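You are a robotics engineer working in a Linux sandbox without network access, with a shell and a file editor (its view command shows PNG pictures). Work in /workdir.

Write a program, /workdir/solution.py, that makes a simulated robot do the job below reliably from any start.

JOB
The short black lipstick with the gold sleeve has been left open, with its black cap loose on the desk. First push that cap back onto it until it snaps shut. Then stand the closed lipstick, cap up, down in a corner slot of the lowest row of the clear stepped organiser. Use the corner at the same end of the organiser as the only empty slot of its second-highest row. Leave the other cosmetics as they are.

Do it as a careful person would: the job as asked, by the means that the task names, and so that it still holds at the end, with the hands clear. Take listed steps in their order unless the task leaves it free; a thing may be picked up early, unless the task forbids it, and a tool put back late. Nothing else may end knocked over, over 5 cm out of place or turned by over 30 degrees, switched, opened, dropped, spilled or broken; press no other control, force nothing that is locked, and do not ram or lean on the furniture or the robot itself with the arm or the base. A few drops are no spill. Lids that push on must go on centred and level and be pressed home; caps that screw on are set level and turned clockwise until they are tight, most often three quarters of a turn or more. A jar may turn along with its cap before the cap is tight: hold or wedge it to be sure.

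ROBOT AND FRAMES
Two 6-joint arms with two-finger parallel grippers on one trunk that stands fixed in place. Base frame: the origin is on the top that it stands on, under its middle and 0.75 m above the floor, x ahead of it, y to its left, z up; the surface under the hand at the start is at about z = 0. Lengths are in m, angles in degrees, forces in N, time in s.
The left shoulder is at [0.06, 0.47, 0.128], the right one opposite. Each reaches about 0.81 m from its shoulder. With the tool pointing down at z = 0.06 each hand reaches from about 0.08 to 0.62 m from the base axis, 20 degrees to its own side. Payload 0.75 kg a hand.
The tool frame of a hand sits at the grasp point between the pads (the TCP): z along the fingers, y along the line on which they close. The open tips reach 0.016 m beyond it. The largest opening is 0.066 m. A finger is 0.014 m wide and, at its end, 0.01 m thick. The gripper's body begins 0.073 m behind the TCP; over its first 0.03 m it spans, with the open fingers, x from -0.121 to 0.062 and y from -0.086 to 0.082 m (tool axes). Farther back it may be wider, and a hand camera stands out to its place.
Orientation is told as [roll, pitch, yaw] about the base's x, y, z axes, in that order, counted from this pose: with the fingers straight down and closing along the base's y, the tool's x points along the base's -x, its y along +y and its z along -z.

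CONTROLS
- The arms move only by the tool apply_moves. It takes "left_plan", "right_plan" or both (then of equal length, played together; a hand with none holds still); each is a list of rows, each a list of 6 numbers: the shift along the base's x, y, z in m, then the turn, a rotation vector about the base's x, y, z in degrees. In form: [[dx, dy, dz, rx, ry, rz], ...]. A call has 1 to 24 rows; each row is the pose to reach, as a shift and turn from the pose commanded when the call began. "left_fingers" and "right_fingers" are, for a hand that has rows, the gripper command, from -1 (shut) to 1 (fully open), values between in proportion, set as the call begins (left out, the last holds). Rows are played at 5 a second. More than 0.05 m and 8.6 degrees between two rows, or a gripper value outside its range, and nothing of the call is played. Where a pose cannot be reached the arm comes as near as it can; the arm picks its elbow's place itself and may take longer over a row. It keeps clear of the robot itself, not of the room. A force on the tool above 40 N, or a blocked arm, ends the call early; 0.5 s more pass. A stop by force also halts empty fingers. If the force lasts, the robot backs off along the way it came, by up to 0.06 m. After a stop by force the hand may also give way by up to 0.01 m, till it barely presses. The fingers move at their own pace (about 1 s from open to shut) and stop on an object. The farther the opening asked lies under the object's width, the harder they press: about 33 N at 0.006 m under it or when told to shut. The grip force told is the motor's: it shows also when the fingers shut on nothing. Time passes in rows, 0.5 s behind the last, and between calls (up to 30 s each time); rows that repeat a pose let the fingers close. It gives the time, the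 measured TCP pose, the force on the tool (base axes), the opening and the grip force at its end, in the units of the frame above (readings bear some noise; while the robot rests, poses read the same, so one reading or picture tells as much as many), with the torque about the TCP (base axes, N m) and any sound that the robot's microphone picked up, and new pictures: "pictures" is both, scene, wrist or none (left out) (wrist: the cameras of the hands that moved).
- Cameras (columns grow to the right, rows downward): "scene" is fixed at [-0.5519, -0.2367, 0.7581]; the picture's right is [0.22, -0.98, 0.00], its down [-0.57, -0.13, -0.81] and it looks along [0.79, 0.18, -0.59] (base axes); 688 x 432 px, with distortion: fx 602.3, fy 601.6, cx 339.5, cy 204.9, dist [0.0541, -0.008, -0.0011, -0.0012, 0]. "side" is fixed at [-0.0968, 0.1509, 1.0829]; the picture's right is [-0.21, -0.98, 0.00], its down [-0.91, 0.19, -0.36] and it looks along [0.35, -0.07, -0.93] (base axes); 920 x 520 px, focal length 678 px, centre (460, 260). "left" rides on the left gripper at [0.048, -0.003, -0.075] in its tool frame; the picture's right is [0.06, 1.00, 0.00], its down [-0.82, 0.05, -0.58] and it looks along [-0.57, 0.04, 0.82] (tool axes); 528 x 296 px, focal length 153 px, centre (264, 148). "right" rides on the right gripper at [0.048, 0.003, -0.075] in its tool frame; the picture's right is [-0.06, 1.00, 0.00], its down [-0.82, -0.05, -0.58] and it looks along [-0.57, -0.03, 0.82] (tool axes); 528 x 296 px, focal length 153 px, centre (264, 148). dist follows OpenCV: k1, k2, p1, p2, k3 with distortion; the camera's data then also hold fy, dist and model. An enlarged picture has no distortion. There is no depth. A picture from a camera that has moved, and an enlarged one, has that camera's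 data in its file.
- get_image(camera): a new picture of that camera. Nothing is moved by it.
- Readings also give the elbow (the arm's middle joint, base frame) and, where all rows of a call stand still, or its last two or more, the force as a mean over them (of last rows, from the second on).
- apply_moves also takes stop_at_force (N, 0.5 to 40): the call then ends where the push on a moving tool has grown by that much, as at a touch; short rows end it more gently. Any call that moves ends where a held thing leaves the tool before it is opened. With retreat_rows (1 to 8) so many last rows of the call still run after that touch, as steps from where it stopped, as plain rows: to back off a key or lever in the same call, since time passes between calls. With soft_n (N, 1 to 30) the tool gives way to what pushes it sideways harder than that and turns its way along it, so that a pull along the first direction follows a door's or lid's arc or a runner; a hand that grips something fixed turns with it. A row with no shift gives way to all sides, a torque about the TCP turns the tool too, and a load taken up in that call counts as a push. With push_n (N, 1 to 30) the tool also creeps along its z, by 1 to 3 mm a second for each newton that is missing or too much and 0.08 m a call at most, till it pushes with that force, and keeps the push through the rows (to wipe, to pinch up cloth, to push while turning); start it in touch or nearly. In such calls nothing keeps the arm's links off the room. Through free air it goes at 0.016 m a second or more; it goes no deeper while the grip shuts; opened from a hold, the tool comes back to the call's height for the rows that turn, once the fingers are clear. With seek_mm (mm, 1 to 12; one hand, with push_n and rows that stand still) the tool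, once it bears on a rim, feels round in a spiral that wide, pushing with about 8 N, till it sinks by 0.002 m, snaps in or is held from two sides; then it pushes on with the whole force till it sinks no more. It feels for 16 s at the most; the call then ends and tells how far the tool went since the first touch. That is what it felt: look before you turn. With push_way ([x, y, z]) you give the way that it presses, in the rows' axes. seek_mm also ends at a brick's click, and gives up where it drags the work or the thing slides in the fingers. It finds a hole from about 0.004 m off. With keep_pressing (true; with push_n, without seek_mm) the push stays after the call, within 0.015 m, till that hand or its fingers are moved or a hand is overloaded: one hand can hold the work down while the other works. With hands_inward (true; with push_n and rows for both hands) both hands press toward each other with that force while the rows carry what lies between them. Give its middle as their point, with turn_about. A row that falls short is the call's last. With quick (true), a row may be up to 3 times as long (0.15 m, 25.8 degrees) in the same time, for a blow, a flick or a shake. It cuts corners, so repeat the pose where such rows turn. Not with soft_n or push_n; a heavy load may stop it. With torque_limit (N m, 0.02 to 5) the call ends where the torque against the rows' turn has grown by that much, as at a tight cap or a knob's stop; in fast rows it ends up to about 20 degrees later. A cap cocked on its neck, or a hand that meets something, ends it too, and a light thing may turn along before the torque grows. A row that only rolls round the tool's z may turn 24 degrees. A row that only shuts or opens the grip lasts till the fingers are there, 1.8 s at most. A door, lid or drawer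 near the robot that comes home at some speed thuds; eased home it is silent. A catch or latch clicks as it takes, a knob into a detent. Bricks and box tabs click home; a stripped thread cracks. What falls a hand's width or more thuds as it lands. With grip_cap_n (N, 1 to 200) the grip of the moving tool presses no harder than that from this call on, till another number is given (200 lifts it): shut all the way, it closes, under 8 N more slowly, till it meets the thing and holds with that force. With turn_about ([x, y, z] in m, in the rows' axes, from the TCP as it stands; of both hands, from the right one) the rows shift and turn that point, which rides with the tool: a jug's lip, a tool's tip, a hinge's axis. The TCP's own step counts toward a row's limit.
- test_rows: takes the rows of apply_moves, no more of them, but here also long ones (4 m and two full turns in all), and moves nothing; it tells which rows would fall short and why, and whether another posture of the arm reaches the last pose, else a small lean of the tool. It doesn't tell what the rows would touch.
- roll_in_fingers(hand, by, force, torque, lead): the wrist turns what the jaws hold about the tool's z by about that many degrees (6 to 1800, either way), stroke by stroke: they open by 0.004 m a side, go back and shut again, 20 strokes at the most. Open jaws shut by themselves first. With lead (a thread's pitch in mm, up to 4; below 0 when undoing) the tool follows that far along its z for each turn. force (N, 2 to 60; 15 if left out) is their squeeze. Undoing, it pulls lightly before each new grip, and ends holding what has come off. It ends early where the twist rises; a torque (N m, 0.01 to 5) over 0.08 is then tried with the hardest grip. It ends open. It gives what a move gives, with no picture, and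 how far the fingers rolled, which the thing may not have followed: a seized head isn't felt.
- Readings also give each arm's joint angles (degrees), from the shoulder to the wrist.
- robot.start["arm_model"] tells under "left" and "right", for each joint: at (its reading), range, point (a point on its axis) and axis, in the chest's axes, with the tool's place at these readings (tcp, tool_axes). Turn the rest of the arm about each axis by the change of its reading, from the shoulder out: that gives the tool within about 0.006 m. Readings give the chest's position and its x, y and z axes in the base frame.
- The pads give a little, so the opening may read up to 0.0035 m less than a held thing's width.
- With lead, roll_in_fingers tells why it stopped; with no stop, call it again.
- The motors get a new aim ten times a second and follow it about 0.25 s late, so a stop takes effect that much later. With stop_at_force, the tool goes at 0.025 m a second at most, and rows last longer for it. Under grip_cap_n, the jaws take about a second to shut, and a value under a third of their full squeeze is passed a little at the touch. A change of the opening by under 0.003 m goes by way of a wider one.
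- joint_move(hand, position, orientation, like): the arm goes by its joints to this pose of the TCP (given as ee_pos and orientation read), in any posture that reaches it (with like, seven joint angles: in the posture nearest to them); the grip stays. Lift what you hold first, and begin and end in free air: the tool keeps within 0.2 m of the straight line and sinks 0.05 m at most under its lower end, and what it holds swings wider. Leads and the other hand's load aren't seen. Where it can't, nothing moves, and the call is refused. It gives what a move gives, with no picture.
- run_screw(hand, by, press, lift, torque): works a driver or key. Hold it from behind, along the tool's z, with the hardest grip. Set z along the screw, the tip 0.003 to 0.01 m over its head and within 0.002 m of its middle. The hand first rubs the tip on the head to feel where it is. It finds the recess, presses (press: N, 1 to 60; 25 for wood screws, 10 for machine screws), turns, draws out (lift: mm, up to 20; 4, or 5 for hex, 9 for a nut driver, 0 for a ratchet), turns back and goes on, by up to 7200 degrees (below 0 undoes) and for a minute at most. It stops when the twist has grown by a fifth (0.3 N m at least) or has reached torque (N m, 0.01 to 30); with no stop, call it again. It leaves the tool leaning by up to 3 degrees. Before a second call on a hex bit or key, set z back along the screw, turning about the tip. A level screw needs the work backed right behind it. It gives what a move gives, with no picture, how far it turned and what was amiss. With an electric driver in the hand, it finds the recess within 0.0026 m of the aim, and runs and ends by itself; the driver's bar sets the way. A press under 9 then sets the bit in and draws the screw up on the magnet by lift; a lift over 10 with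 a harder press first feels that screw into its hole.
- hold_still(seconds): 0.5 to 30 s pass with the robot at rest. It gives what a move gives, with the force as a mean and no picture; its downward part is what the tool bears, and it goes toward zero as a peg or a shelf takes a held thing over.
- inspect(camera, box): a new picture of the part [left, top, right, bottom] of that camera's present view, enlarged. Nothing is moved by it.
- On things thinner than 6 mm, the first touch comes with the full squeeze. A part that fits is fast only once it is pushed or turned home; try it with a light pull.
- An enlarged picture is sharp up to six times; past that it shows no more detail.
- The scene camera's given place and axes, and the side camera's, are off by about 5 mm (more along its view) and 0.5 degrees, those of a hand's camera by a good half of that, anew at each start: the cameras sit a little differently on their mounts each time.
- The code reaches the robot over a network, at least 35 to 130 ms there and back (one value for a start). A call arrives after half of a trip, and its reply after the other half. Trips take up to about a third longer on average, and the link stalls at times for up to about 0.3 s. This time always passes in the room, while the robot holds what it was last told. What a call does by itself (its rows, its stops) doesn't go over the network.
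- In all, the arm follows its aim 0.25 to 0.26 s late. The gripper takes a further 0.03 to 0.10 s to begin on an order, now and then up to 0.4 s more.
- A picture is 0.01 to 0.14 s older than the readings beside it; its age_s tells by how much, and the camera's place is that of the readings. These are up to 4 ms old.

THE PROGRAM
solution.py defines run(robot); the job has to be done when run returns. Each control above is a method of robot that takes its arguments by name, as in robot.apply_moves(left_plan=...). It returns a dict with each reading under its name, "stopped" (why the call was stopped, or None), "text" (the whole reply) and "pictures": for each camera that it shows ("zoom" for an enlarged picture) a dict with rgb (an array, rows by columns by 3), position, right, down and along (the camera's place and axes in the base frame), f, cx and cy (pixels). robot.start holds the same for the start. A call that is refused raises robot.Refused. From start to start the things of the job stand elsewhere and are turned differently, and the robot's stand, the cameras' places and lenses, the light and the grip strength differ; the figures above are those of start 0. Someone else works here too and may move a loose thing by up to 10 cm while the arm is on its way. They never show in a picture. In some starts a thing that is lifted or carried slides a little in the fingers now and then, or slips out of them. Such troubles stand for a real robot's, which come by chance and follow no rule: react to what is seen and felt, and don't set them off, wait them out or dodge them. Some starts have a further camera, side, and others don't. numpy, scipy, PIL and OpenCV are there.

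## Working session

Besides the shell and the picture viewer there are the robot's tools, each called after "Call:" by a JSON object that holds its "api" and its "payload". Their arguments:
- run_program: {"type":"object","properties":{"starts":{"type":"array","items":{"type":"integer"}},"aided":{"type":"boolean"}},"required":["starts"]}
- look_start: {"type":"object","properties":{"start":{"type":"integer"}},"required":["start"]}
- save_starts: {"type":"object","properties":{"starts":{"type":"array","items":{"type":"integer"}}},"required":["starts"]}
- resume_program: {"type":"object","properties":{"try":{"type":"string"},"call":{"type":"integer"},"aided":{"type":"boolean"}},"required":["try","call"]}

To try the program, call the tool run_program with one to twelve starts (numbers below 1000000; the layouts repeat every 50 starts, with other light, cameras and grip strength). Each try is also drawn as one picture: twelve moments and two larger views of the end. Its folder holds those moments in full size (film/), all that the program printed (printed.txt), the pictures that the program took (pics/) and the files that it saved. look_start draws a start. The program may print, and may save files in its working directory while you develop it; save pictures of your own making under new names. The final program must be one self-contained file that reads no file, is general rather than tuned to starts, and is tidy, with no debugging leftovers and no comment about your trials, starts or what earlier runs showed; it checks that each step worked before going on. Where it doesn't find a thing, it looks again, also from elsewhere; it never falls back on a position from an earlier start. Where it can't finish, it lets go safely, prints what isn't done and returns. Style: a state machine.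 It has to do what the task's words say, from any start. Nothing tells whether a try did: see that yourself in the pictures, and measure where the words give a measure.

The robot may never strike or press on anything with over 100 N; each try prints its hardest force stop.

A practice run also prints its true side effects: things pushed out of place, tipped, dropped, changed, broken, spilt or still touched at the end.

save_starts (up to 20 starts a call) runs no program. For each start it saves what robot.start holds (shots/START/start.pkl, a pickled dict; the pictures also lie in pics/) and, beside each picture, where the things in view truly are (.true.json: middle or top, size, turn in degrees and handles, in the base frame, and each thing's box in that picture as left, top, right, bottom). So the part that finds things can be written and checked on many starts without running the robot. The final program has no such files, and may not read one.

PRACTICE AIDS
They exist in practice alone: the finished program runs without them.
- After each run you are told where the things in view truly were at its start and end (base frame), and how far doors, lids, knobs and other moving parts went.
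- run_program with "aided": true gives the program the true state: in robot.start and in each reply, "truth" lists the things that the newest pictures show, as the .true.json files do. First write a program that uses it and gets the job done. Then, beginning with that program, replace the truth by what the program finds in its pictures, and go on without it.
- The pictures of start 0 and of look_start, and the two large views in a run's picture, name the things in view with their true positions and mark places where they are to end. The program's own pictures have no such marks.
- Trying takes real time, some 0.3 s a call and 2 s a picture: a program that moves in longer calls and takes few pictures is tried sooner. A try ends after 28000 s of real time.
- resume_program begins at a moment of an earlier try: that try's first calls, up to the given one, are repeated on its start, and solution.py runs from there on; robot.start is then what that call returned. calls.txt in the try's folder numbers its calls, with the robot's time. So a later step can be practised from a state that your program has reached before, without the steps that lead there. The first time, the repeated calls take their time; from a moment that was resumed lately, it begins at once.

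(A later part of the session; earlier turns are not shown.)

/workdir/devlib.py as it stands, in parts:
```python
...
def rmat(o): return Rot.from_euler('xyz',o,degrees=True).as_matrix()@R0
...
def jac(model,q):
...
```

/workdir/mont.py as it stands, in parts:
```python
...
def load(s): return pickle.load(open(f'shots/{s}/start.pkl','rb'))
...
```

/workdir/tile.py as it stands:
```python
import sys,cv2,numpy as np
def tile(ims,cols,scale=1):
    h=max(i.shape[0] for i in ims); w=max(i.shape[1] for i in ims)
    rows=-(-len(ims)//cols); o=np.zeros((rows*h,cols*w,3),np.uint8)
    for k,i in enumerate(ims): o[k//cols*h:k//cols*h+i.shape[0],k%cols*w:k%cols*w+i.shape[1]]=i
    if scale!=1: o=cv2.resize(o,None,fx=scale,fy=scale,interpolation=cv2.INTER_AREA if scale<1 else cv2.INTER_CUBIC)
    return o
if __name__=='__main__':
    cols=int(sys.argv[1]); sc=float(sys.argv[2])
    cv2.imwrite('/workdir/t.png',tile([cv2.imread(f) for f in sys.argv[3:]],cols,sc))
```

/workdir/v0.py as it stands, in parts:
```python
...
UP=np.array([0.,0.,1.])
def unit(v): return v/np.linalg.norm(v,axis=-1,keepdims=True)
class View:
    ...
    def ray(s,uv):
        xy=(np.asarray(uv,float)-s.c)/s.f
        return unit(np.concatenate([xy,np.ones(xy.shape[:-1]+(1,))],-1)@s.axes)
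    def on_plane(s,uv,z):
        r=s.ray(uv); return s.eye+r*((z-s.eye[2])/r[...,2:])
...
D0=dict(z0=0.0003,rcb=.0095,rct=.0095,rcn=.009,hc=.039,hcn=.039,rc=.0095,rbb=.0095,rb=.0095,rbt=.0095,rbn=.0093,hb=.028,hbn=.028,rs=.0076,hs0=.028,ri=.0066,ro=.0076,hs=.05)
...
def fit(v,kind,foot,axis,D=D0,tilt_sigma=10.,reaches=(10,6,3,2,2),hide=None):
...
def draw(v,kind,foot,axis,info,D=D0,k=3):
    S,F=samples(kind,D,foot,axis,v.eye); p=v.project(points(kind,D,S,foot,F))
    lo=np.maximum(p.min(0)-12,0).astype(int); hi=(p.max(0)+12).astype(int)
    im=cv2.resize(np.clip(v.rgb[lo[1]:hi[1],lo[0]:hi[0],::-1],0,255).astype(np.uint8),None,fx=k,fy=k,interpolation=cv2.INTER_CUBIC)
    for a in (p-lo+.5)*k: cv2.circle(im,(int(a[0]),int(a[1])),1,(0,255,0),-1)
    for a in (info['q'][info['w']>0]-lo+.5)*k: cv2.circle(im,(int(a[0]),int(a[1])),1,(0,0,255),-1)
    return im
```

Call:
{"api": "run_program", "payload": {"starts": [4], "aided": true}}

```text
start 4: the program ran to its end; ended at 111 s after 209 calls; force stops 0; side effects: none; picture: runs/005_start4/film.png
truly, at the start (base frame, m): black lipstick middle [0.132, -0.149, 0.014], turned 147.0 degrees; front row sixth slot top [0.35, -0.18, 0.003], turned -89.0 degrees; canister lid middle [0.494, 0.618, 0.108], turned -30.0 degrees; plastic sticker wallet middle [0.353, 0.474, 0.014], turned -72.0 degrees; lamp head middle [0.55, 0.62, 0.153], turned to -0.1 degrees (shut -15.0, open 50.0); purple exercise book middle [0.33, 0.442, 0.01], turned -85.0 degrees; white charger plug middle [0.573, 0.494, 0.087], turned -131.0 degrees; colourful sticker magazine middle [0.351, 0.415, 0.006], turned -87.0 degrees; white charger cord middle [0.498, 0.566, 0.039]; lower puzzle magazine middle [0.343, 0.419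, 0.002], turned -87.0 degrees; yellow lamb figure middle [0.526, 0.424, 0.026], turned -55.0 degrees; yellow lip gloss middle [0.328, -0.278, 0.011], turned -102.0 degrees; red and white canister middle [0.494, 0.618, 0.056], turned -30.0 degrees; clear green box lid middle [0.592, 0.434, 0.073], turned to -0.0 degrees (shut 0.0, open 115.0); yellow lip gloss wand middle [0.349, -0.282, 0.011], turned -102.0 degrees; green-capped pen cap middle [0.552, 0.292, 0.123], turned -59.0 degrees
truly, at the end (base frame, m): black lipstick middle [0.056, -0.183, 0.014], turned 149.0 degrees; front row sixth slot top [0.35, -0.18, 0.003], turned -89.0 degrees; black lipstick sleeve middle [0.056, -0.183, 0.039], turned to -0.0 degrees (shut 0.0, open 300.0); black lipstick bullet middle [0.056, -0.183, 0.038], slid to -0.0 (shut 0.0, open 0.014); black lipstick cap middle [0.13, -0.05, 0.021], turned -90.0 degrees; red and white lipstick cap middle [0.233, -0.067, 0.01], turned 174.0 degrees; frosted pink lip gloss middle [0.279, -0.142, 0.009], turned -171.0 degrees; frosted pink lip gloss wand middle [0.282, -0.159, 0.009], turned -171.0 degrees; rose lip gloss middle [0.293, -0.125, 0.007], turned -169.0 degrees; red and white lipstick middle [0.237, -0.031, 0.01], turned 174.0 degrees; lilac lip gloss middle [0.266, -0.055, 0.008], turned -6.0 degrees; rose lip gloss wand middle [0.298, -0.148, 0.007], turned -169.0 degrees; grey lip gloss middle [0.32, -0.162, 0.008], turned 1.0 degrees; coral lip gloss middle [0.301, -0.068, 0.007], turned 4.0 degrees; grey lip gloss wand middle [0.32, -0.128, 0.008], turned 1.0 degrees; light coral capsule lip gloss middle [0.319, -0.215, 0.008], turned -101.0 degrees
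truly, parts that move: lamp head turns from -15 (shut) to 50 (open) degrees: -0.1 at the start, -0.1 to -0.1 on the way, -0.1 at the end; clear green box lid turns from 0 (shut) to 115 (open) degrees: -0 at the start, -0 to -0 on the way, -0 at the end; black lipstick sleeve turns from 0 (shut) to 300 (open) degrees: -0 at the start, -0 to -0 on the way, -0 at the end; black lipstick bullet slides from 0 (shut) to 14 (open) mm: -0 at the start, -0 to -0 on the way, -0 at the end
518, 0.514, 0.066]], 'top_z': 0.124}, {'name': 'yellow lip gloss', 'centre': [0.328, -0.278, 0.011], 'size': [0.022, 0.022, 0.058], 'yaw': -102.0, 'tilt': 90, 'foot_top_z': [0.0, 0.022]}, {'name': 'pale pink flowered lip gloss', 'centre': [0.335, -0.256, 0.009], 'size': [0.017, 0.017, 0.061], 'yaw': -101.0, 'tilt': 90, 'foot_top_z': [0.0, 0.017]}], 'pictures': {}}
 t 7.8 [0.1316, -0.0476, 0.0996] [-0.5, 0.0, 20.3] F [-2.2, -13.2, -1.1] w 0.0658 0.1 q [80.5, 17.3, 0.0, 91.7, -0.2, 71.5, 60.2] None
 t 8.9 [0.1286, -0.0461, 0.0787] [0.3, -0.3, 19.8] F [0.4, 1.2, 5.9] w 0.0658 0.1 q [80.9, 18.3, 0.0, 94.3, -0.1, 66.9, 61.1] None
 t 9.9 [0.11, -0.0563, 0.0641] [-1.2, 0.5, 20.0] F [1.7, 13.7, -0.6] w 0.0658 0.1 q [83.2, 18.4, 0.0, 97.4, -0.1, 65.6, 63.2] None
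 t 12.4 [0.1261, -0.0489, 0.0808] [1.3, 0.9, 69.9] F [-3.2, -7.0, -4.7] w 0.0658 0.0 q [80.4, 18.3, 0.0, 94.0, 1.6, 68.4, 9.9] None
 t 14.0 [0.1338, -0.1437, 0.1107] [0.6, 0.2, 69.9] F [1.8, 13.0, -1.5] w 0.0658 0.1 q [76.9, -0.1, 0.0, 113.2, 0.6, 67.1, 6.7] None
 t 15.2 [0.134, -0.1521, 0.0902] [-0.2, -0.6, 70.3] F [3.5, 8.0, 3.0] w 0.0658 0.1 q [77.1, -0.2, 0.0, 117.7, -0.3, 62.1, 6.8] None
 t 16.3 [0.1246, -0.1728, 0.0828] [-0.4, 0.5, 69.8] F [3.5, 12.9, -2.0] w 0.0658 0.0 q [78.0, -2.7, 0.0, 122.3, -0.3, 61.0, 8.2] None
 t 18.7 [0.1277, -0.1512, 0.0898] [-0.1, -1.4, 20.5] F [-1.9, -10.9, -1.5] w 0.0658 0.0 q [78.7, -0.3, 0.0, 117.9, -1.4, 61.9, 58.8] None
 t 19.7 [0.1491, -0.1427, 0.0844] [-0.1, -0.2, 19.5] F [-4.2, -10.5, -1.1] w 0.0658 0.1 q [74.8, 2.8, 0.0, 115.2, -0.2, 62.0, 55.4] None
 t 21.2 [0.1609, -0.216, 0.0988] [-0.5, 0.4, 0.6] F [3.8, 10.6, -3.1] w 0.0658 0.0 q [68.2, -9.8, 0.0, 126.6, 0.2, 63.9, 67.5] None
 t 22.9 [0.1607, -0.2165, 0.0988] [-0.6, 0.5, 0.4] F [2.1, 9.4, -2.6] w 0.0658 0.0 q [68.2, -9.8, 0.0, 126.6, 0.3, 64.0, 67.6] None
 t 25.0 [0.1608, -0.2168, 0.0988] [-0.7, 0.4, -0.1] F [4.0, 7.8, -2.4] w 0.0431 0.0 q [68.2, -9.8, 0.0, 126.6, 0.2, 64.0, 68.2] None
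 t 26.8 [0.1609, -0.2171, 0.0989] [-0.7, 0.3, -0.1] F [3.3, 6.8, -2.5] w 0.0331 0.1 q [68.2, -9.9, 0.0, 126.7, 0.1, 64.0, 68.2] None
 t 28.7 [0.1604, -0.2176, 0.0992] [-0.8, 0.4, -0.1] F [0.9, 4.1, -4.2] w 0.0201 0.1 q [68.2, -9.9, 0.0, 126.7, 0.2, 64.2, 68.1] None
 t 30.7 [0.1607, -0.2176, 0.0994] [-0.8, 0.4, 0.0] F [1.3, 3.1, -3.3] w 0.0001 25.5 q [68.2, -9.9, 0.0, 126.6, 0.1, 64.2, 68.2] None
 t 33.0 [0.1419, -0.1623, 0.1105] [1.1, 0.0, 44.9] F [-2.7, -11.8, -2.6] w 0.0326 0.0 q [74.5, -3.3, 0.0, 117.0, 1.1, 65.8, 29.1] None
```

```bash
cd /workdir; head -62 runs/005_start4/printed.txt | cut -c1-190 | awk 'NR>1' | sed 's/\[0\.//' | head -61; python3 - <<'E'
import pickle
from tile import tile
import cv2
L=pickle.load(open('runs/005_start4/log.pkl','rb'))
seen=None
for i,(n,k,o) in enumerate(L):
    t={x['name']:x for x in o.get('truth',[])}
    s=(str(t.get('black lipstick',{}).get('centre')),str(t.get('black lipstick cap',{}).get('centre')))
    if s!=seen: print(i,n,s); seen=s
    if 'black lipstick cap' in t: c=t['black lipstick cap']
print(c)
Z=[o['pictures']['zoom']['rgb'][...,::-1] for n,k,o in L if n=='inspect']
cv2.imwrite('t.png',tile(Z[:9]+Z[11:17],4,.9)); cv2.imwrite('t1.png',tile(Z[9:11],2))
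E
```

```text
079, -0.048, 0.037] -90 right hand would fall short: row 1, 2 (row 1: joint 6 at its end (1 is at the shoulder); short by 0.004 m and 2.0 degrees; no clear posture reaches th
079, -0.048, 0.037] -70 every row is in reach
079, -0.048, 0.037] -50 every row is in reach
079, -0.048, 0.037] -30 every row is in reach
079, -0.048, 0.037] -10 every row is in reach
079, -0.048, 0.037] 10 every row is in reach
079, -0.048, 0.037] 30 right hand would fall short: row 2 (row 2: the arm would meet the robot's body; short by 0.023 m and 0.0 degrees; no clear posture reaches the last po
079, -0.048, 0.037] 50 right hand would fall short: row 2 (row 2: the arm would meet the robot's body; short by 0.032 m and 0.0 degrees; no clear posture reaches the last po
079, -0.048, 0.037] 70 right hand would fall short: row 2 (row 2: the arm would meet the robot's body; short by 0.03 m and 0.0 degrees; no clear posture reaches the last pos
079, -0.048, 0.037] 90 right hand would fall short: row 2 (row 2: the arm would meet the robot's body; short by 0.026 m and 0.0 degrees; no clear posture reaches the last po
079, -0.048, 0.037] 110 every row is in reach
079, -0.048, 0.037] 130 every row is in reach
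079, -0.048, 0.037] 150 right hand would fall short: row 2 (row 2: the arm would meet the robot's body; short by 0.084 m and 0.0 degrees; no clear posture reaches the last po
079, -0.048, 0.037] 170 right hand would fall short: row 2 (row 2: the arm would meet the robot's body; short by 0.099 m and 0.0 degrees; no clear posture reaches the last po
079, -0.048, 0.037] 190 every row is in reach
016, -0.103, 0.065] -90 right hand would fall short: row 1, 2 (row 1: joint 6 at its end (1 is at the shoulder); short by 0.019 m and 9.0 degrees; another posture of the arm 
016, -0.103, 0.065] -70 every row is in reach
016, -0.103, 0.065] -50 every row is in reach
016, -0.103, 0.065] -30 every row is in reach
016, -0.103, 0.065] -10 every row is in reach
016, -0.103, 0.065] 10 every row is in reach
016, -0.103, 0.065] 30 every row is in reach
016, -0.103, 0.065] 50 every row is in reach
016, -0.103, 0.065] 70 every row is in reach
016, -0.103, 0.065] 90 right hand would fall short: row 2 (row 2: the arm would meet the robot's body; short by 0.005 m and 0.0 degrees; no clear posture reaches the last po
016, -0.103, 0.065] 110 right hand would fall short: row 2 (row 2: the arm would meet the robot's body; short by 0.101 m and 0.0 degrees; no clear posture reaches the last po
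016, -0.103, 0.065] 130 right hand would fall short: row 1, 2 (row 1: the arm would meet the robot's body; short by 0.003 m and 1.0 degrees; no clear posture reaches the last
016, -0.103, 0.065] 150 every row is in reach
016, -0.103, 0.065] 170 every row is in reach
016, -0.103, 0.065] 190 every row is in reach
06, -0.33, 0.065] -90 right hand would fall short: row 1, 2 (row 1: joint 6 at its end (1 is at the shoulder); short by 0.005 m and 3.0 degrees; no clear posture reaches th
06, -0.33, 0.065] -70 every row is in reach
06, -0.33, 0.065] -50 right hand would fall short: row 2 (row 2: the arm would meet the robot's body; short by 0.013 m and 0.0 degrees; no clear posture reaches the last po
06, -0.33, 0.065] -30 right hand would fall short: row 2 (row 2: the arm would meet the robot's body; short by 0.039 m and 0.0 degrees; no clear posture reaches the last po
06, -0.33, 0.065] -10 right hand would fall short: row 2 (row 2: the arm would meet the robot's body; short by 0.039 m and 0.0 degrees; no clear posture reaches the last po
06, -0.33, 0.065] 10 right hand would fall short: row 2 (row 2: the arm would meet the robot's body; short by 0.039 m and 0.0 degrees; no clear posture reaches the last po
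06, -0.33, 0.065] 30 right hand would fall short: row 2 (row 2: the arm would meet the robot's body; short by 0.008 m and 0.0 degrees; no clear posture reaches the last po
06, -0.33, 0.065] 50 every row is in reach
06, -0.33, 0.065] 70 every row is in reach
06, -0.33, 0.065] 90 every row is in reach
06, -0.33, 0.065] 110 every row is in reach
06, -0.33, 0.065] 130 right hand would fall short: row 2 (row 2: the arm would meet the robot's body; short by 0.033 m and 0.0 degrees; no clear posture reaches the last po
06, -0.33, 0.065] 150 right hand would fall short: row 2 (row 2: the arm would meet the robot's body; short by 0.035 m and 0.0 degrees; no clear posture reaches the last po
06, -0.33, 0.065] 170 right hand would fall short: row 2 (row 2: the arm would meet the robot's body; short by 0.035 m and 0.0 degrees; no clear posture reaches the last po
06, -0.33, 0.065] 190 right hand would fall short: row 2 (row 2: the arm would meet the robot's body; short by 0.036 m and 0.0 degrees; no clear posture reaches the last po
35, -0.18, 0.065] -90 every row is in reach
35, -0.18, 0.065] -70 every row is in reach
35, -0.18, 0.065] -50 every row is in reach
35, -0.18, 0.065] -30 every row is in reach
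35, -0.18, 0.065] -10 every row is in reach
35, -0.18, 0.065] 10 every row is in reach
35, -0.18, 0.065] 30 every row is in reach
35, -0.18, 0.065] 50 every row is in reach
35, -0.18, 0.065] 70 every row is in reach
35, -0.18, 0.065] 90 every row is in reach
35, -0.18, 0.065] 110 every row is in reach
35, -0.18, 0.065] 130 every row is in reach
35, -0.18, 0.065] 150 every row is in reach
35, -0.18, 0.065] 170 every row is in reach
35, -0.18, 0.065] 190 every row is in reach
{'stopped': None, 'text': 'every row is in reach', 'every row is in reach': '', 'truth': [{'name': 'black lipstick', 'centre': 132, -0.149, 0.014], 'size': [0.019, 0.019, 0.028], 'yaw': 1
0 start ('[0.132, -0.149, 0.014]', 'None')
2 apply_moves ('[0.132, -0.149, 0.014]', '[0.13, -0.05, 0.021]')
12 apply_moves ('[0.104, -0.162, 0.014]', '[0.13, -0.05, 0.021]')
13 inspect ('[0.088, -0.169, 0.014]', '[0.13, -0.05, 0.021]')
14 apply_moves ('[0.056, -0.183, 0.014]', '[0.13, -0.05, 0.021]')
{'name': 'black lipstick cap', 'centre': [0.13, -0.05, 0.021], 'size': [0.019, 0.019, 0.041], 'yaw': -90.0, 'tilt': 0, 'foot_top_z': [0.0, 0.041]}
```

View /workdir/t.png

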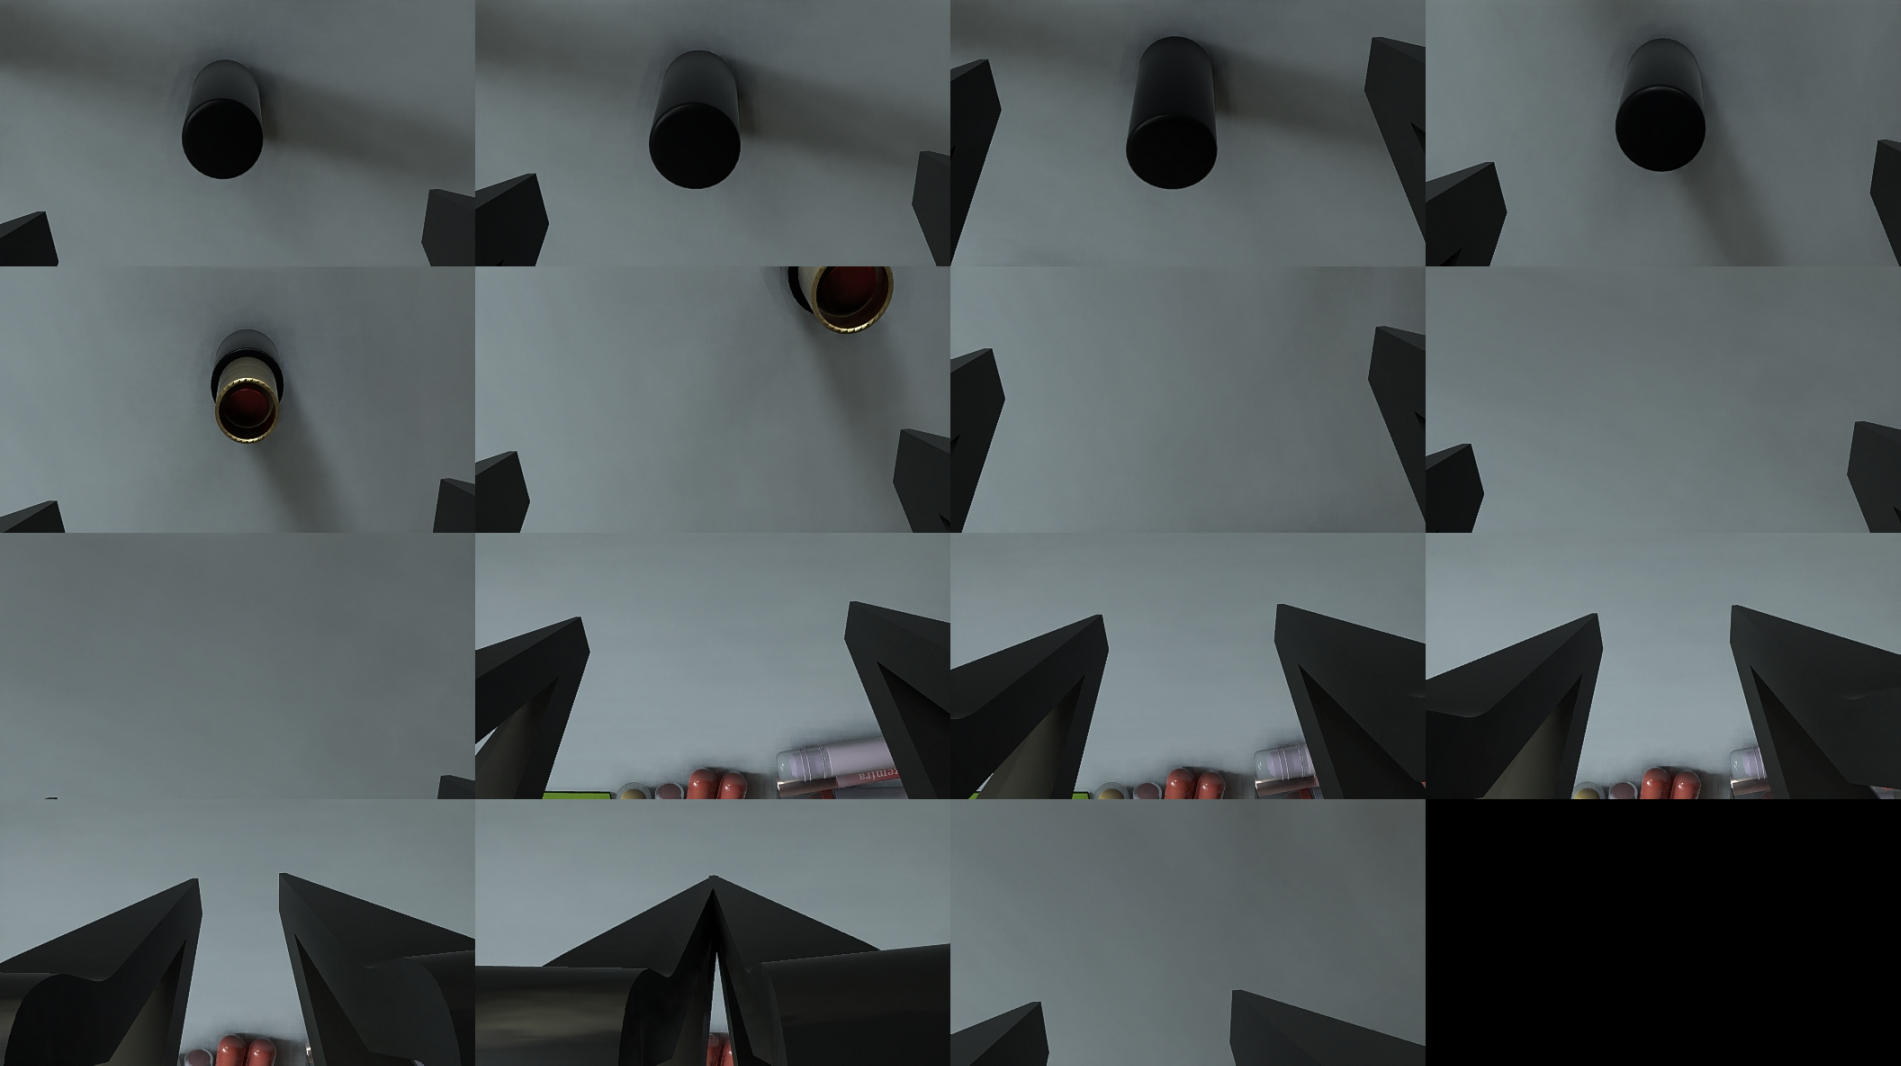

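View /workdir/t1.png

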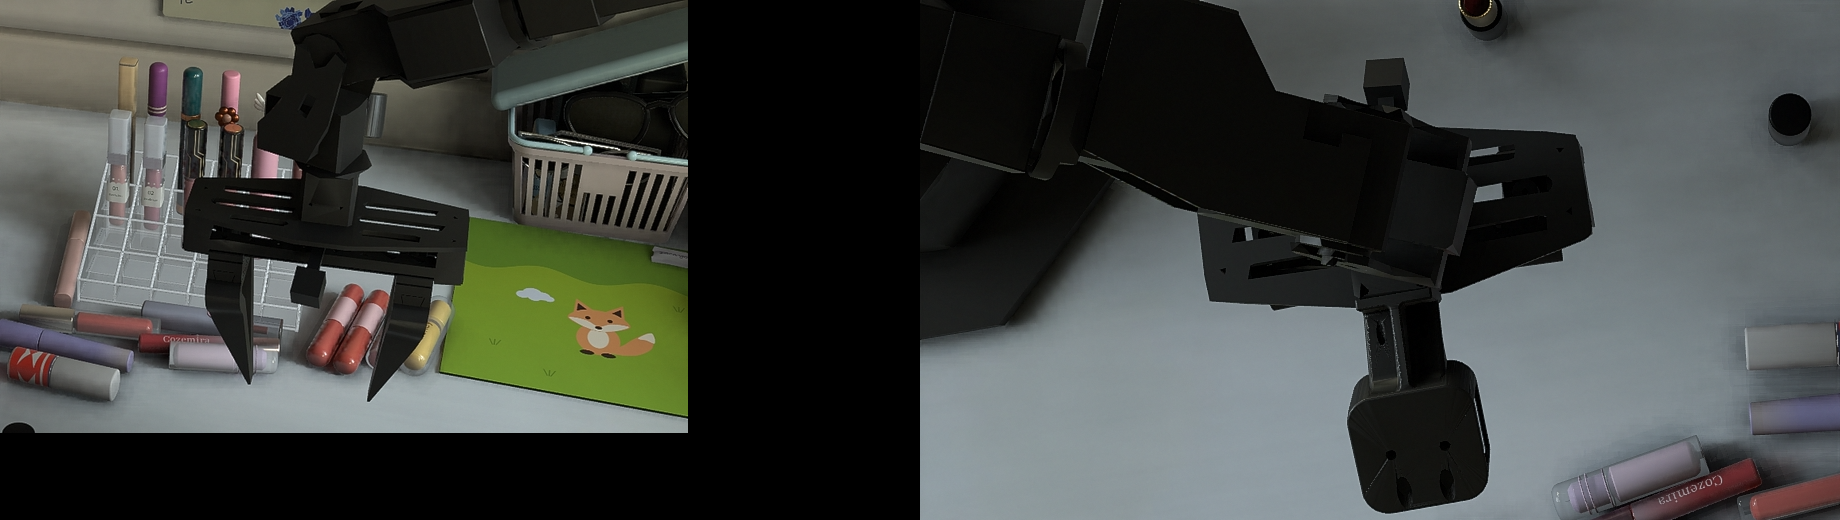

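```bash
cd /workdir; cat > a3.py <<'E'
import pickle
from devlib import *
np.set_printoptions(precision=2,suppress=True,linewidth=200)
L=pickle.load(open('runs/005_start4/log.pkl','rb'))
model=L[0][2]['arm_model']['right']
M=[(k,o) for n,k,o in L if n=='apply_moves']
M=M[-101:]
P0=np.array(M[0][1]['right_ee_pos']);R00=rmat(M[0][1]['right_orientation'])
J=jac(model,M[0][1]['right_joint angles']); print(J)
c=np.zeros(6)
for i,(k,o) in enumerate(M[1:]):
    r=np.array(k['right_plan'][-1]); c+=np.r_[r[:3],np.radians(r[3:])]
    x=np.r_[np.array(o['right_ee_pos'])-P0,Rot.from_matrix(rmat(o['right_orientation'])@R00.T).as_rotvec()]
    tau=J.T@np.r_[o['right_wrist_force'],o['right_moment']]
    print(i//20,np.degrees(np.linalg.solve(J,c)).round(1)[:5],np.degrees(np.linalg.solve(J,x)),tau[:5])
E
python3 a3.py
```

```text
[[-0.31 -0.   -0.09 -0.18 -0.05  0.  ]
 [ 0.08 -0.02 -0.31  0.05 -0.19 -0.  ]
 [ 0.   -0.32 -0.28  0.   -0.   -0.  ]
 [ 0.   -0.96 -0.96  0.24 -0.96 -0.01]
 [ 0.    0.27  0.27  0.88  0.27  0.01]
 [ 1.    0.   -0.   -0.4   0.02 -1.  ]]
0 [ 0.3 -0.   0.  -0.  -0. ] [ 0.48  0.09 -0.13 -0.1   0.08  0.12] [-0.27  0.07  1.74 -0.08  1.19]
0 [ 0.6 -0.   0.   0.  -0. ] [ 0.88  0.1  -0.14 -0.1   0.08  0.22] [ 0.13  0.11  2.2  -0.05  1.14]
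0 [ 0.9 -0.   0.   0.  -0. ] [ 1.02  0.16 -0.12 -0.04  0.1   0.04] [-0.28  0.72  3.94 -0.31  1.9 ]
0 [ 1.2 -0.   0.   0.  -0. ] [ 1.33  0.12 -0.11 -0.04  0.13  0.05] [-0.28  0.77  3.65 -0.04  1.77]
0 [ 1.5 -0.   0.   0.  -0. ] [ 1.7   0.21 -0.18 -0.14  0.15  0.26] [-0.44  0.88  3.62 -0.21  1.69]
0 [ 1.2 -0.   0.   0.  -0. ] [ 1.73  0.17 -0.22 -0.1   0.09  0.28] [0.02 0.92 4.1  0.13 1.93]
0 [ 0.9 -0.   0.   0.  -0. ] [ 1.28  0.26 -0.28 -0.04  0.16  0.  ] [0.14 0.59 4.   0.04 2.03]
0 [ 0.6  0.  -0.   0.   0. ] [ 0.92  0.33 -0.36  0.01  0.26 -0.18] [0.33 0.83 3.67 0.06 1.64]
0 [ 0.3  0.  -0.   0.   0. ] [ 0.9   0.37 -0.43 -0.09  0.33  0.04] [0.26 0.52 2.73 0.21 1.33]
0 [-0.  0. -0.  0.  0.] [ 0.44  0.35 -0.42 -0.1   0.12  0.08] [ 0.27 -0.42 -0.71  0.19  0.05]
0 [-0.3  0.  -0.   0.   0. ] [ 0.21  0.37 -0.41 -0.19  0.13  0.19] [0.14 0.17 1.46 0.15 0.72]
0 [-0.6  0.  -0.   0.   0. ] [-0.06  0.35 -0.38 -0.25  0.04  0.13] [0.16 0.1  1.67 0.21 1.11]
0 [-0.9  0.  -0.   0.   0. ] [-0.45  0.37 -0.41 -0.14  0.22  0.21] [0.5  0.63 3.07 0.17 1.37]
0 [-1.2  0.  -0.   0.   0. ] [-0.63  0.35 -0.47 -0.14  0.31  0.03] [0.74 0.65 3.5  0.29 1.67]
0 [-1.5  0.  -0.   0.   0. ] [-0.99  0.3  -0.41 -0.11 -0.06 -0.15] [ 0.05 -0.86 -1.71 -0.11 -0.5 ]
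0 [-1.2  0.  -0.   0.   0. ] [-1.12  0.31 -0.42  0.04 -0.03 -0.03] [-0.09 -0.18  0.89 -0.26  0.41]
0 [-0.9  0.  -0.   0.   0. ] [-0.77  0.4  -0.46 -0.06 -0.03  0.15] [-0.25 -0.8  -0.79 -0.    0.08]
0 [-0.6  0.  -0.  -0.   0. ] [-0.43  0.36 -0.42 -0.06 -0.03  0.19] [-0.44 -0.47 -0.27 -0.13  0.26]
0 [-0.3  0.  -0.  -0.   0. ] [-0.34  0.43 -0.5   0.05  0.15 -0.05] [-0.38  0.05  0.78 -0.35  0.2 ]
0 [ 0.  0. -0. -0.  0.] [ 0.21  0.4  -0.44  0.05  0.13 -0.01] [-0.31  0.27  1.62 -0.09  0.76]
1 [ 0.   0.3 -0.  -0.   0. ] [ 0.27  0.43 -0.48 -0.04  0.18  0.09] [ 0.05 -0.47  0.35  0.13  0.64]
1 [ 0.   0.6 -0.  -0.   0. ] [ 0.22  0.72 -0.48  0.02  0.2   0.01] [0.   0.17 2.61 0.03 1.38]
1 [ 0.   0.9 -0.  -0.  -0. ] [ 0.28  0.84 -0.49  0.02  0.1   0.07] [ 0.01 -0.97 -0.2   0.07  0.72]
1 [ 0.   1.2 -0.  -0.  -0. ] [ 0.24  1.35 -0.5  -0.05  0.09  0.06] [-0.05 -0.45  1.09 -0.01  1.03]
1 [ 0.   1.5 -0.  -0.  -0. ] [ 0.29  1.75 -0.47 -0.07  0.01  0.12] [ 0.11 -0.19  2.16  0.07  1.37]
1 [ 0.   1.2 -0.  -0.  -0. ] [ 0.25  1.74 -0.46 -0.07  0.01  0.08] [-0.11 -0.48  0.9   0.02  0.97]
1 [ 0.   0.9 -0.  -0.   0. ] [ 0.25  1.74 -0.46 -0.07  0.01  0.08] [ 0.26 -0.28 -0.63  0.18  0.01]
1 [ 0.   0.6 -0.  -0.   0. ] [ 0.25  1.74 -0.46 -0.07  0.01  0.08] [ 0.09  0.55  0.37  0.07 -0.34]
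1 [ 0.   0.3 -0.1 -0.   0. ] [ 0.15  1.77 -0.5   0.07  0.08 -0.19] [ 0.32  0.99  0.54  0.1  -0.13]
1 [ 0.   0.1 -0.1 -0.   0. ] [ 0.15  1.78 -0.53  0.07  0.1  -0.18] [-0.19  1.17  0.3   0.02 -0.58]
1 [ 0.  -0.2 -0.1 -0.   0. ] [ 0.21  1.74 -0.53  0.02  0.05 -0.1 ] [-0.06  1.22 -1.26 -0.13 -1.44]
1 [ 0.  -0.5 -0.1 -0.   0. ] [ 0.16  1.67 -0.55  0.12  0.09 -0.19] [-0.31  1.72 -0.29 -0.3  -1.42]
1 [ 0.  -0.8 -0.1  0.   0. ] [ 0.34  1.25 -0.53 -0.15  0.05  0.1 ] [-0.4   1.36 -1.36 -0.2  -1.68]
1 [ 0.  -1.1 -0.1  0.   0. ] [ 0.34  0.74 -0.55  0.06  0.11  0.02] [ 0.37  0.81 -2.23  0.18 -1.75]
1 [-0.  -1.4 -0.1  0.   0. ] [ 0.35  0.62 -0.51  0.01  0.11  0.05] [ 0.05  1.56 -0.6   0.09 -1.29]
1 [ 0.  -1.1 -0.1  0.   0. ] [ 0.3   0.48 -0.55 -0.11 -0.1   0.04] [-0.32  0.17 -2.81 -0.24 -1.65]
1 [ 0.  -0.8 -0.1  0.   0. ] [ 0.23  0.51 -0.58  0.14 -0.11 -0.13] [ 0.39  0.18 -1.76  0.16 -1.25]
1 [ 0.  -0.5 -0.1 -0.   0. ] [ 0.2   0.5  -0.57  0.14 -0.11 -0.16] [ 0.14 -0.23 -1.4   0.06 -0.82]
1 [ 0.  -0.2 -0.1 -0.   0. ] [ 0.26  0.5  -0.57 -0.05 -0.01 -0.12] [-0.3   0.23  0.5  -0.06 -0.1 ]
1 [ 0.   0.1 -0.1 -0.   0. ] [ 0.25  0.48 -0.55 -0.05 -0.01 -0.13] [-0.47 -0.05  0.49 -0.21  0.36]
2 [ 0.   0.1  0.2 -0.   0. ] [ 0.24  0.5  -0.58  0.1   0.03 -0.1 ] [-0.02 -0.27 -0.03 -0.09 -0.13]
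2 [ 0.   0.1  0.5 -0.   0. ] [ 0.22  0.46 -0.45  0.16  0.25 -0.14] [ 0.06 -1.   -2.02  0.05 -0.91]
2 [ 0.   0.1  0.8 -0.   0. ] [ 0.21  0.47 -0.15  0.08  0.21 -0.12] [ 0.27 -1.26 -2.08  0.22 -0.82]
2 [ 0.   0.1  1.1 -0.   0. ] [ 0.22  0.46  0.07  0.09  0.23 -0.12] [ 0.49 -1.18 -1.45  0.34 -0.47]
2 [ 0.   0.1  1.4 -0.   0. ] [ 0.19  0.46  0.36  0.16  0.25 -0.17] [ 0.35 -1.38 -1.93  0.21 -0.31]
2 [ 0.   0.1  1.1 -0.   0. ] [ 0.18  0.46  0.4   0.16  0.21 -0.18] [ 0.33 -0.63  0.68  0.16  0.6 ]
2 [ 0.   0.1  0.8 -0.   0. ] [ 0.2   0.5   0.35  0.06  0.26 -0.12] [ 0.24 -0.18  1.47  0.23  1.17]
2 [ 0.   0.1  0.5 -0.  -0. ] [ 0.22  0.47  0.39  0.01  0.17 -0.08] [0.28 0.85 2.91 0.1  1.6 ]
2 [ 0.   0.1  0.2 -0.  -0. ] [ 0.21  0.48  0.03  0.04  0.17 -0.2 ] [-0.4   1.07  3.38 -0.39  1.47]
2 [ 0.   0.1 -0.1 -0.  -0. ] [ 0.2   0.54 -0.25  0.08  0.25 -0.23] [-0.2   1.    3.65 -0.15  1.74]
2 [ 0.   0.1 -0.4 -0.  -0. ] [ 0.25  0.56 -0.5   0.02  0.39 -0.15] [0.27 1.37 3.53 0.06 1.27]
2 [ 0.   0.1 -0.7  0.  -0. ] [ 0.27  0.49 -0.75  0.04  0.13 -0.15] [-0.09  0.39  0.26  0.06  0.23]
2 [ 0.   0.1 -1.   0.  -0. ] [ 0.28  0.53 -0.96  0.03  0.08 -0.13] [0.27 1.26 3.52 0.23 1.4 ]
2 [ 0.   0.1 -1.3  0.  -0. ] [ 0.33  0.57 -1.51 -0.04  0.27 -0.05] [-0.22  0.6   2.95 -0.14  1.28]
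2 [ 0.   0.1 -1.6  0.  -0. ] [ 0.33  0.53 -1.73  0.    0.4  -0.07] [-0.03  0.91  3.47 -0.08  1.6 ]
2 [ 0.   0.1 -1.3  0.  -0. ] [ 0.3   0.55 -1.77  0.    0.42 -0.1 ] [ 0.43 -0.01  0.23  0.22  0.4 ]
2 [ 0.   0.1 -1.   0.  -0. ] [ 0.24  0.54 -1.75 -0.05  0.31 -0.13] [-0.1  -0.86 -1.32  0.06 -0.3 ]
2 [ 0.   0.1 -0.7  0.  -0. ] [ 0.29  0.58 -1.41 -0.09  0.08 -0.07] [-0.4  -0.8  -2.13 -0.28 -0.96]
2 [ 0.   0.1 -0.4 -0.  -0. ] [ 0.27  0.51 -1.21  0.07  0.21 -0.16] [-0.02 -0.61 -0.95  0.05 -0.55]
2 [ 0.   0.1 -0.1 -0.  -0. ] [ 0.25  0.53 -0.78  0.1   0.2  -0.19] [ 0.06 -1.19 -2.18  0.11 -0.5 ]
3 [ 0.   0.1 -0.1  0.3 -0. ] [ 0.27  0.5  -0.72  0.15  0.26  0.01] [ 0.19 -0.07  0.37 -0.08 -0.01]
3 [ 0.   0.1 -0.1  0.6 -0. ] [ 0.25  0.54 -0.75  0.2   0.33  0.08] [-0.32 -0.41 -0.07 -0.3   0.2 ]
3 [ 0.   0.1 -0.1  0.9 -0. ] [ 0.21  0.55 -0.73  0.58  0.11 -0.12] [-0.12 -0.82 -1.98 -0.19 -0.56]
3 [ 0.   0.1 -0.1  1.2 -0. ] [ 0.25  0.55 -0.71  0.97  0.11  0.06] [ 0.41 -0.82 -1.4   0.1  -0.41]
3 [ 0.   0.1 -0.1  1.5 -0. ] [ 0.22  0.59 -0.72  1.42  0.2  -0.14] [ 0.1  -1.13 -2.27 -0.01 -0.57]
3 [ 0.   0.1 -0.1  1.2 -0. ] [ 0.29  0.57 -0.66  1.27  0.12 -0.02] [-0.55 -0.8  -1.12 -0.19 -0.12]
3 [ 0.   0.1 -0.1  0.9 -0. ] [ 0.25  0.56 -0.65  1.27  0.12 -0.06] [ 0.18 -0.72 -0.45  0.23  0.26]
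3 [ 0.   0.1 -0.1  0.6 -0. ] [ 0.06  0.6  -0.68  0.83 -0.   -0.07] [-0.08 -1.15 -2.37  0.05 -0.63]
3 [ 0.   0.1 -0.1  0.3 -0. ] [ 0.03  0.6  -0.66  0.73  0.03 -0.06] [ 0.16 -0.44 -1.13  0.24 -0.62]
3 [ 0.   0.1 -0.1 -0.  -0. ] [-0.01  0.56 -0.59  0.41  0.28 -0.27] [0.41 0.11 1.76 0.38 0.79]
3 [ 0.   0.1 -0.1 -0.3 -0. ] [-0.05  0.56 -0.61 -0.08  0.32 -0.21] [ 0.08 -0.23 -0.19  0.19  0.29]
3 [ 0.   0.1 -0.1 -0.6 -0. ] [-0.02  0.6  -0.65 -0.18  0.38 -0.14] [-0.18 -0.52 -1.05  0.03 -0.14]
3 [ 0.   0.1 -0.1 -0.9 -0. ] [-0.02  0.53 -0.54 -0.72  0.27 -0.22] [ 0.1  -0.85 -2.51  0.29 -0.85]
3 [ 0.   0.1 -0.1 -1.2 -0. ] [-0.04  0.53 -0.47 -0.68  0.07 -0.27] [-0.17 -0.72 -2.13  0.06 -0.69]
3 [ 0.   0.1 -0.1 -1.5 -0. ] [-0.05  0.62 -0.52 -1.16  0.05 -0.27] [-0.6  -0.66 -1.29 -0.21 -0.23]
3 [ 0.   0.1 -0.1 -1.2 -0. ] [ 0.12  0.58 -0.48 -1.26  0.09 -0.07] [-0.23 -0.25 -0.04 -0.01 -0.04]
3 [ 0.   0.1 -0.1 -0.9 -0. ] [ 0.16  0.57 -0.48 -0.92  0.04 -0.17] [ 0.01 -0.29 -0.56 -0.1  -0.16]
3 [ 0.   0.1 -0.1 -0.6 -0. ] [ 0.14  0.6  -0.52 -0.87  0.14 -0.21] [-0.05  0.23  0.16 -0.15 -0.13]
3 [ 0.   0.1 -0.1 -0.3 -0. ] [ 0.16  0.61 -0.5  -0.53  0.05 -0.03] [ 0.01  0.31  0.7  -0.17  0.14]
3 [ 0.   0.1 -0.1 -0.  -0.1] [ 0.24  0.52 -0.42 -0.19 -0.01  0.01] [ 0.07 -0.43 -0.28 -0.06  0.19]
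4 [ 0.   0.1 -0.1 -0.   0.3] [ 0.22  0.61 -0.5   0.07  0.2  -0.1 ] [ 0.31 -0.05  0.47  0.08  0.06]
4 [ 0.   0.1 -0.1 -0.   0.6] [ 0.22  0.6  -0.46  0.07  0.18 -0.11] [ 0.39 -0.55 -2.13  0.1  -1.32]
4 [ 0.   0.1 -0.1 -0.   0.9] [ 0.22  0.59 -0.47  0.04  0.78 -0.09] [ 0.34 -0.45 -0.04  0.24 -0.06]
4 [ 0.   0.1 -0.1 -0.   1.2] [ 0.21  0.58 -0.44  0.04  0.76 -0.09] [-0.03 -0.84 -1.96  0.03 -1.05]
4 [ 0.   0.1 -0.1 -0.   1.5] [ 0.25  0.55 -0.44  0.02  1.36 -0.04] [-0.11 -0.16  0.63 -0.07  0.2 ]
4 [ 0.   0.1 -0.1 -0.   1.2] [ 0.34  0.6  -0.49  0.02  1.37  0.05] [-0.07 -0.18 -0.47 -0.11  0.05]
4 [ 0.   0.1 -0.1 -0.   0.8] [ 0.28  0.55 -0.42  0.06  1.2  -0.03] [ 0.11  0.45  1.33 -0.02  0.57]
4 [ 0.   0.1 -0.1 -0.   0.5] [ 0.32  0.59 -0.46  0.01  1.12  0.03] [-0.38 -0.05  0.77 -0.29  0.79]
4 [ 0.   0.1 -0.1 -0.   0.2] [ 0.3   0.58 -0.49  0.05  1.02 -0.  ] [-0.11  0.41  3.2  -0.14  2.14]
4 [ 0.   0.1 -0.1 -0.  -0.1] [ 0.36  0.61 -0.47  0.01  0.09  0.06] [-0.17 -0.2  -0.27 -0.01  0.2 ]
4 [ 0.   0.1 -0.1  0.  -0.4] [ 0.34  0.61 -0.48  0.05 -0.05  0.02] [ 0.2  -0.02  0.96  0.06  0.92]
4 [ 0.   0.1 -0.1  0.  -0.7] [ 0.31  0.61 -0.48  0.   -0.14  0.01] [0.43 0.27 1.75 0.17 1.28]
4 [ 0.   0.1 -0.1  0.  -1. ] [ 0.26  0.68 -0.59  0.17 -0.63 -0.12] [0.28 0.04 0.68 0.06 0.69]
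4 [ 0.   0.1 -0.1  0.  -1.3] [ 0.21  0.66 -0.57  0.27 -0.68 -0.21] [-0.07 -0.14  1.41 -0.05  1.23]
4 [ 0.   0.1 -0.1  0.  -1.6] [ 0.28  0.58 -0.48 -0.14 -1.17 -0.08] [-0.07  0.39  1.02 -0.02  0.54]
4 [ 0.   0.1 -0.1  0.  -1.3] [ 0.29  0.59 -0.51 -0.15 -1.15 -0.08] [-0.41  0.25  0.22 -0.13  0.06]
4 [ 0.   0.1 -0.1  0.  -1. ] [ 0.3   0.59 -0.52  0.01 -0.87 -0.12] [0.36 0.35 0.87 0.13 0.11]
4 [ 0.   0.1 -0.1  0.  -0.7] [ 0.21  0.64 -0.58  0.07 -0.77 -0.23] [ 0.19 -0.48 -2.49 -0.02 -1.55]
4 [ 0.   0.1 -0.1  0.  -0.4] [ 0.21  0.64 -0.53  0.13 -0.52 -0.25] [ 0.25 -0.65 -2.52  0.01 -1.57]
4 [ 0.   0.1 -0.1  0.  -0.1] [ 0.16  0.64 -0.51  0.12  0.27 -0.28] [-0.17  0.09  1.31 -0.17  0.5 ]
```

```bash
cd /workdir; cat > a4.py <<'E'
from v0 import *
from devlib import rmat
import pickle
np.set_printoptions(precision=2,suppress=True,linewidth=200)
L=pickle.load(open('runs/005_start4/log.pkl','rb'))
items=[];last=None
for n,k,o in L:
    if 'right_ee_pos' in o: last=o
    if n=='inspect': items.append((last,o['pictures']['zoom']))
def line(v,a,b):
    a=np.array(a,float);b=np.array(b,float)
    for it in range(3):
        t=unit(b-a);n=np.array([t[1],-t[0]]);p=a+np.linspace(.15,.85,25)[:,None]*(b-a);s=np.arange(-7,7.01,.25)
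        g=(p[:,None]+s[None,:,None]*n).astype(np.float32)
        d=np.abs(gaussian_filter1d(cv2.remap(v.grey,g[...,0],g[...,1],cv2.INTER_LINEAR),3,axis=1,order=1))
        off=s[d.argmax(1)]; c=np.polyfit(np.linspace(.15,.85,25),off,1)
        a,b=a+c[1]*n,b+(c[0]+c[1])*n
    return np.cross(v.ray(a),v.ray(b))
res={}
for o,z in items[11:15]:
    v=View(z); R=rmat(o['right_orientation']); P=np.array(o['right_ee_pos']); w=o['right_gripper_width']
    m=(cv2.GaussianBlur(v.grey,(0,0),1)<85).astype(np.uint8); m[200:]=0
    cs,_=cv2.findContours(m,cv2.RETR_EXTERNAL,cv2.CHAIN_APPROX_NONE)
    for c in cs:
        if cv2.contourArea(c)<2000: continue
        poly=cv2.approxPolyDP(c,1.5,True)[:,0]
        i=poly[:,1].argmin(); left=poly[i,0]<264; s=-1 if left else 1
        A,B,C,Dd=[poly[(i+s*j)%len(poly)] for j in(-1,0,1,2)]
        ls=[line(v,B+(A-B)*min(1,80/np.linalg.norm(A-B)),B),line(v,B,C),line(v,C,Dd)]
        eye=(v.eye-P)@R
        for name,(a,b) in (('near',ls[:2]),('far',ls[1:])):
            r=unit(np.cross(a,b))@R; r*=np.sign(r[2])
            res.setdefault((name,left),[]).append((eye-[0,s*w/2,0],r))
        for name,l in zip('abc',ls): res.setdefault((name,left),[]).append((eye-[0,s*w/2,0],unit(l)@R))
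for k,vv in res.items():
    if len(k[0])>1:
        A=sum(np.eye(3)-np.outer(r,r) for e,r in vv); b=sum((np.eye(3)-np.outer(r,r))@e for e,r in vv); x=np.linalg.solve(A,b)
        print(k,x*1000,np.array([np.linalg.norm(np.cross(x-e,r)) for e,r in vv])*1000)
    else:
        u,s,vt=np.linalg.svd(np.array([r for e,r in vv])); print(k,'dir',vt[-1]/vt[-1][np.abs(vt[-1]).argmax()],s)
print(eye*1000)
# cap fits
D=dict(D0,hc=.041,hcn=.041)
from tile import tile
ims=[]
for (o,z),uv in zip(items[:4],((248,153),(244,160),(247,168),(262,142))):
    v=View(z); f=v.on_plane(np.array(uv),.041)-.041*UP
    f,a,i=fit(v,'cap',f,UP,D,reaches=(14,10,8,6,3,2,2))
    print(f*1000,np.degrees(a[:2]),[round(float(np.median(i['r'][(i['S'][:,0]==k)&(i['w']>0)])),2) for k in range(4)]); ims.append(draw(v,'cap',f,a,i,D))
v=View(items[4][1]); f=v.on_plane(np.array((275,160)),.05)-.05*UP
f,a,i=fit(v,'lip',f,UP,D,reaches=(14,10,8,6,3,2,2)); print(f*1000,np.degrees(a[:2])); ims.append(draw(v,'lip',f,a,i,D))
cv2.imwrite('t.png',tile(ims,5))
E
python3 a4.py
```

```text
('near', np.True_) [ 8.78  0.59 17.13] [0.57 1.09 0.4  0.34]
('far', np.True_) [9.73 4.81 0.75] [3.3  5.63 1.68 2.67]
('a', np.True_) dir [-0.43 -0.27  1.  ] [1.99 0.23 0.  ]
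('b', np.True_) dir [-0.44 -0.23  1.  ] [1.73 0.99 0.15]
('c', np.True_) dir [-0.43 -0.2   1.  ] [1.96 0.38 0.14]
('near', np.False_) [ 6.36  1.7  23.17] [0.38 0.47 0.65 0.73]
('far', np.False_) [ 9.16 -2.92  1.97] [3.02 1.74 1.82 5.81]
('a', np.False_) dir [-0.41  0.08  1.  ] [1.98 0.25 0.02]
('b', np.False_) dir [-0.43  0.23  1.  ] [1.73 1.   0.11]
('c', np.False_) dir [-0.06  0.06  1.  ] [1.97 0.32 0.06]
[ 47.83   2.57 -75.11]
[127.05 -52.5   -0.33] [-0.49  0.12] [-0.03, 0.09, -0.28, 0.34]
[127.82 -52.61  -1.33] [-0.78  0.21] [0.03, 0.06, -0.32, 0.22]
[128.29 -52.96  -3.78] [-0.52  0.14] [-0.02, -0.05, 0.03, -0.1]
[127.12 -53.11  -0.36] [ 0.2 -1.1] [-0.07, 0.23, -0.18, 1.67]
[ 128.05 -151.36   -3.31] [0.94 0.09]
```

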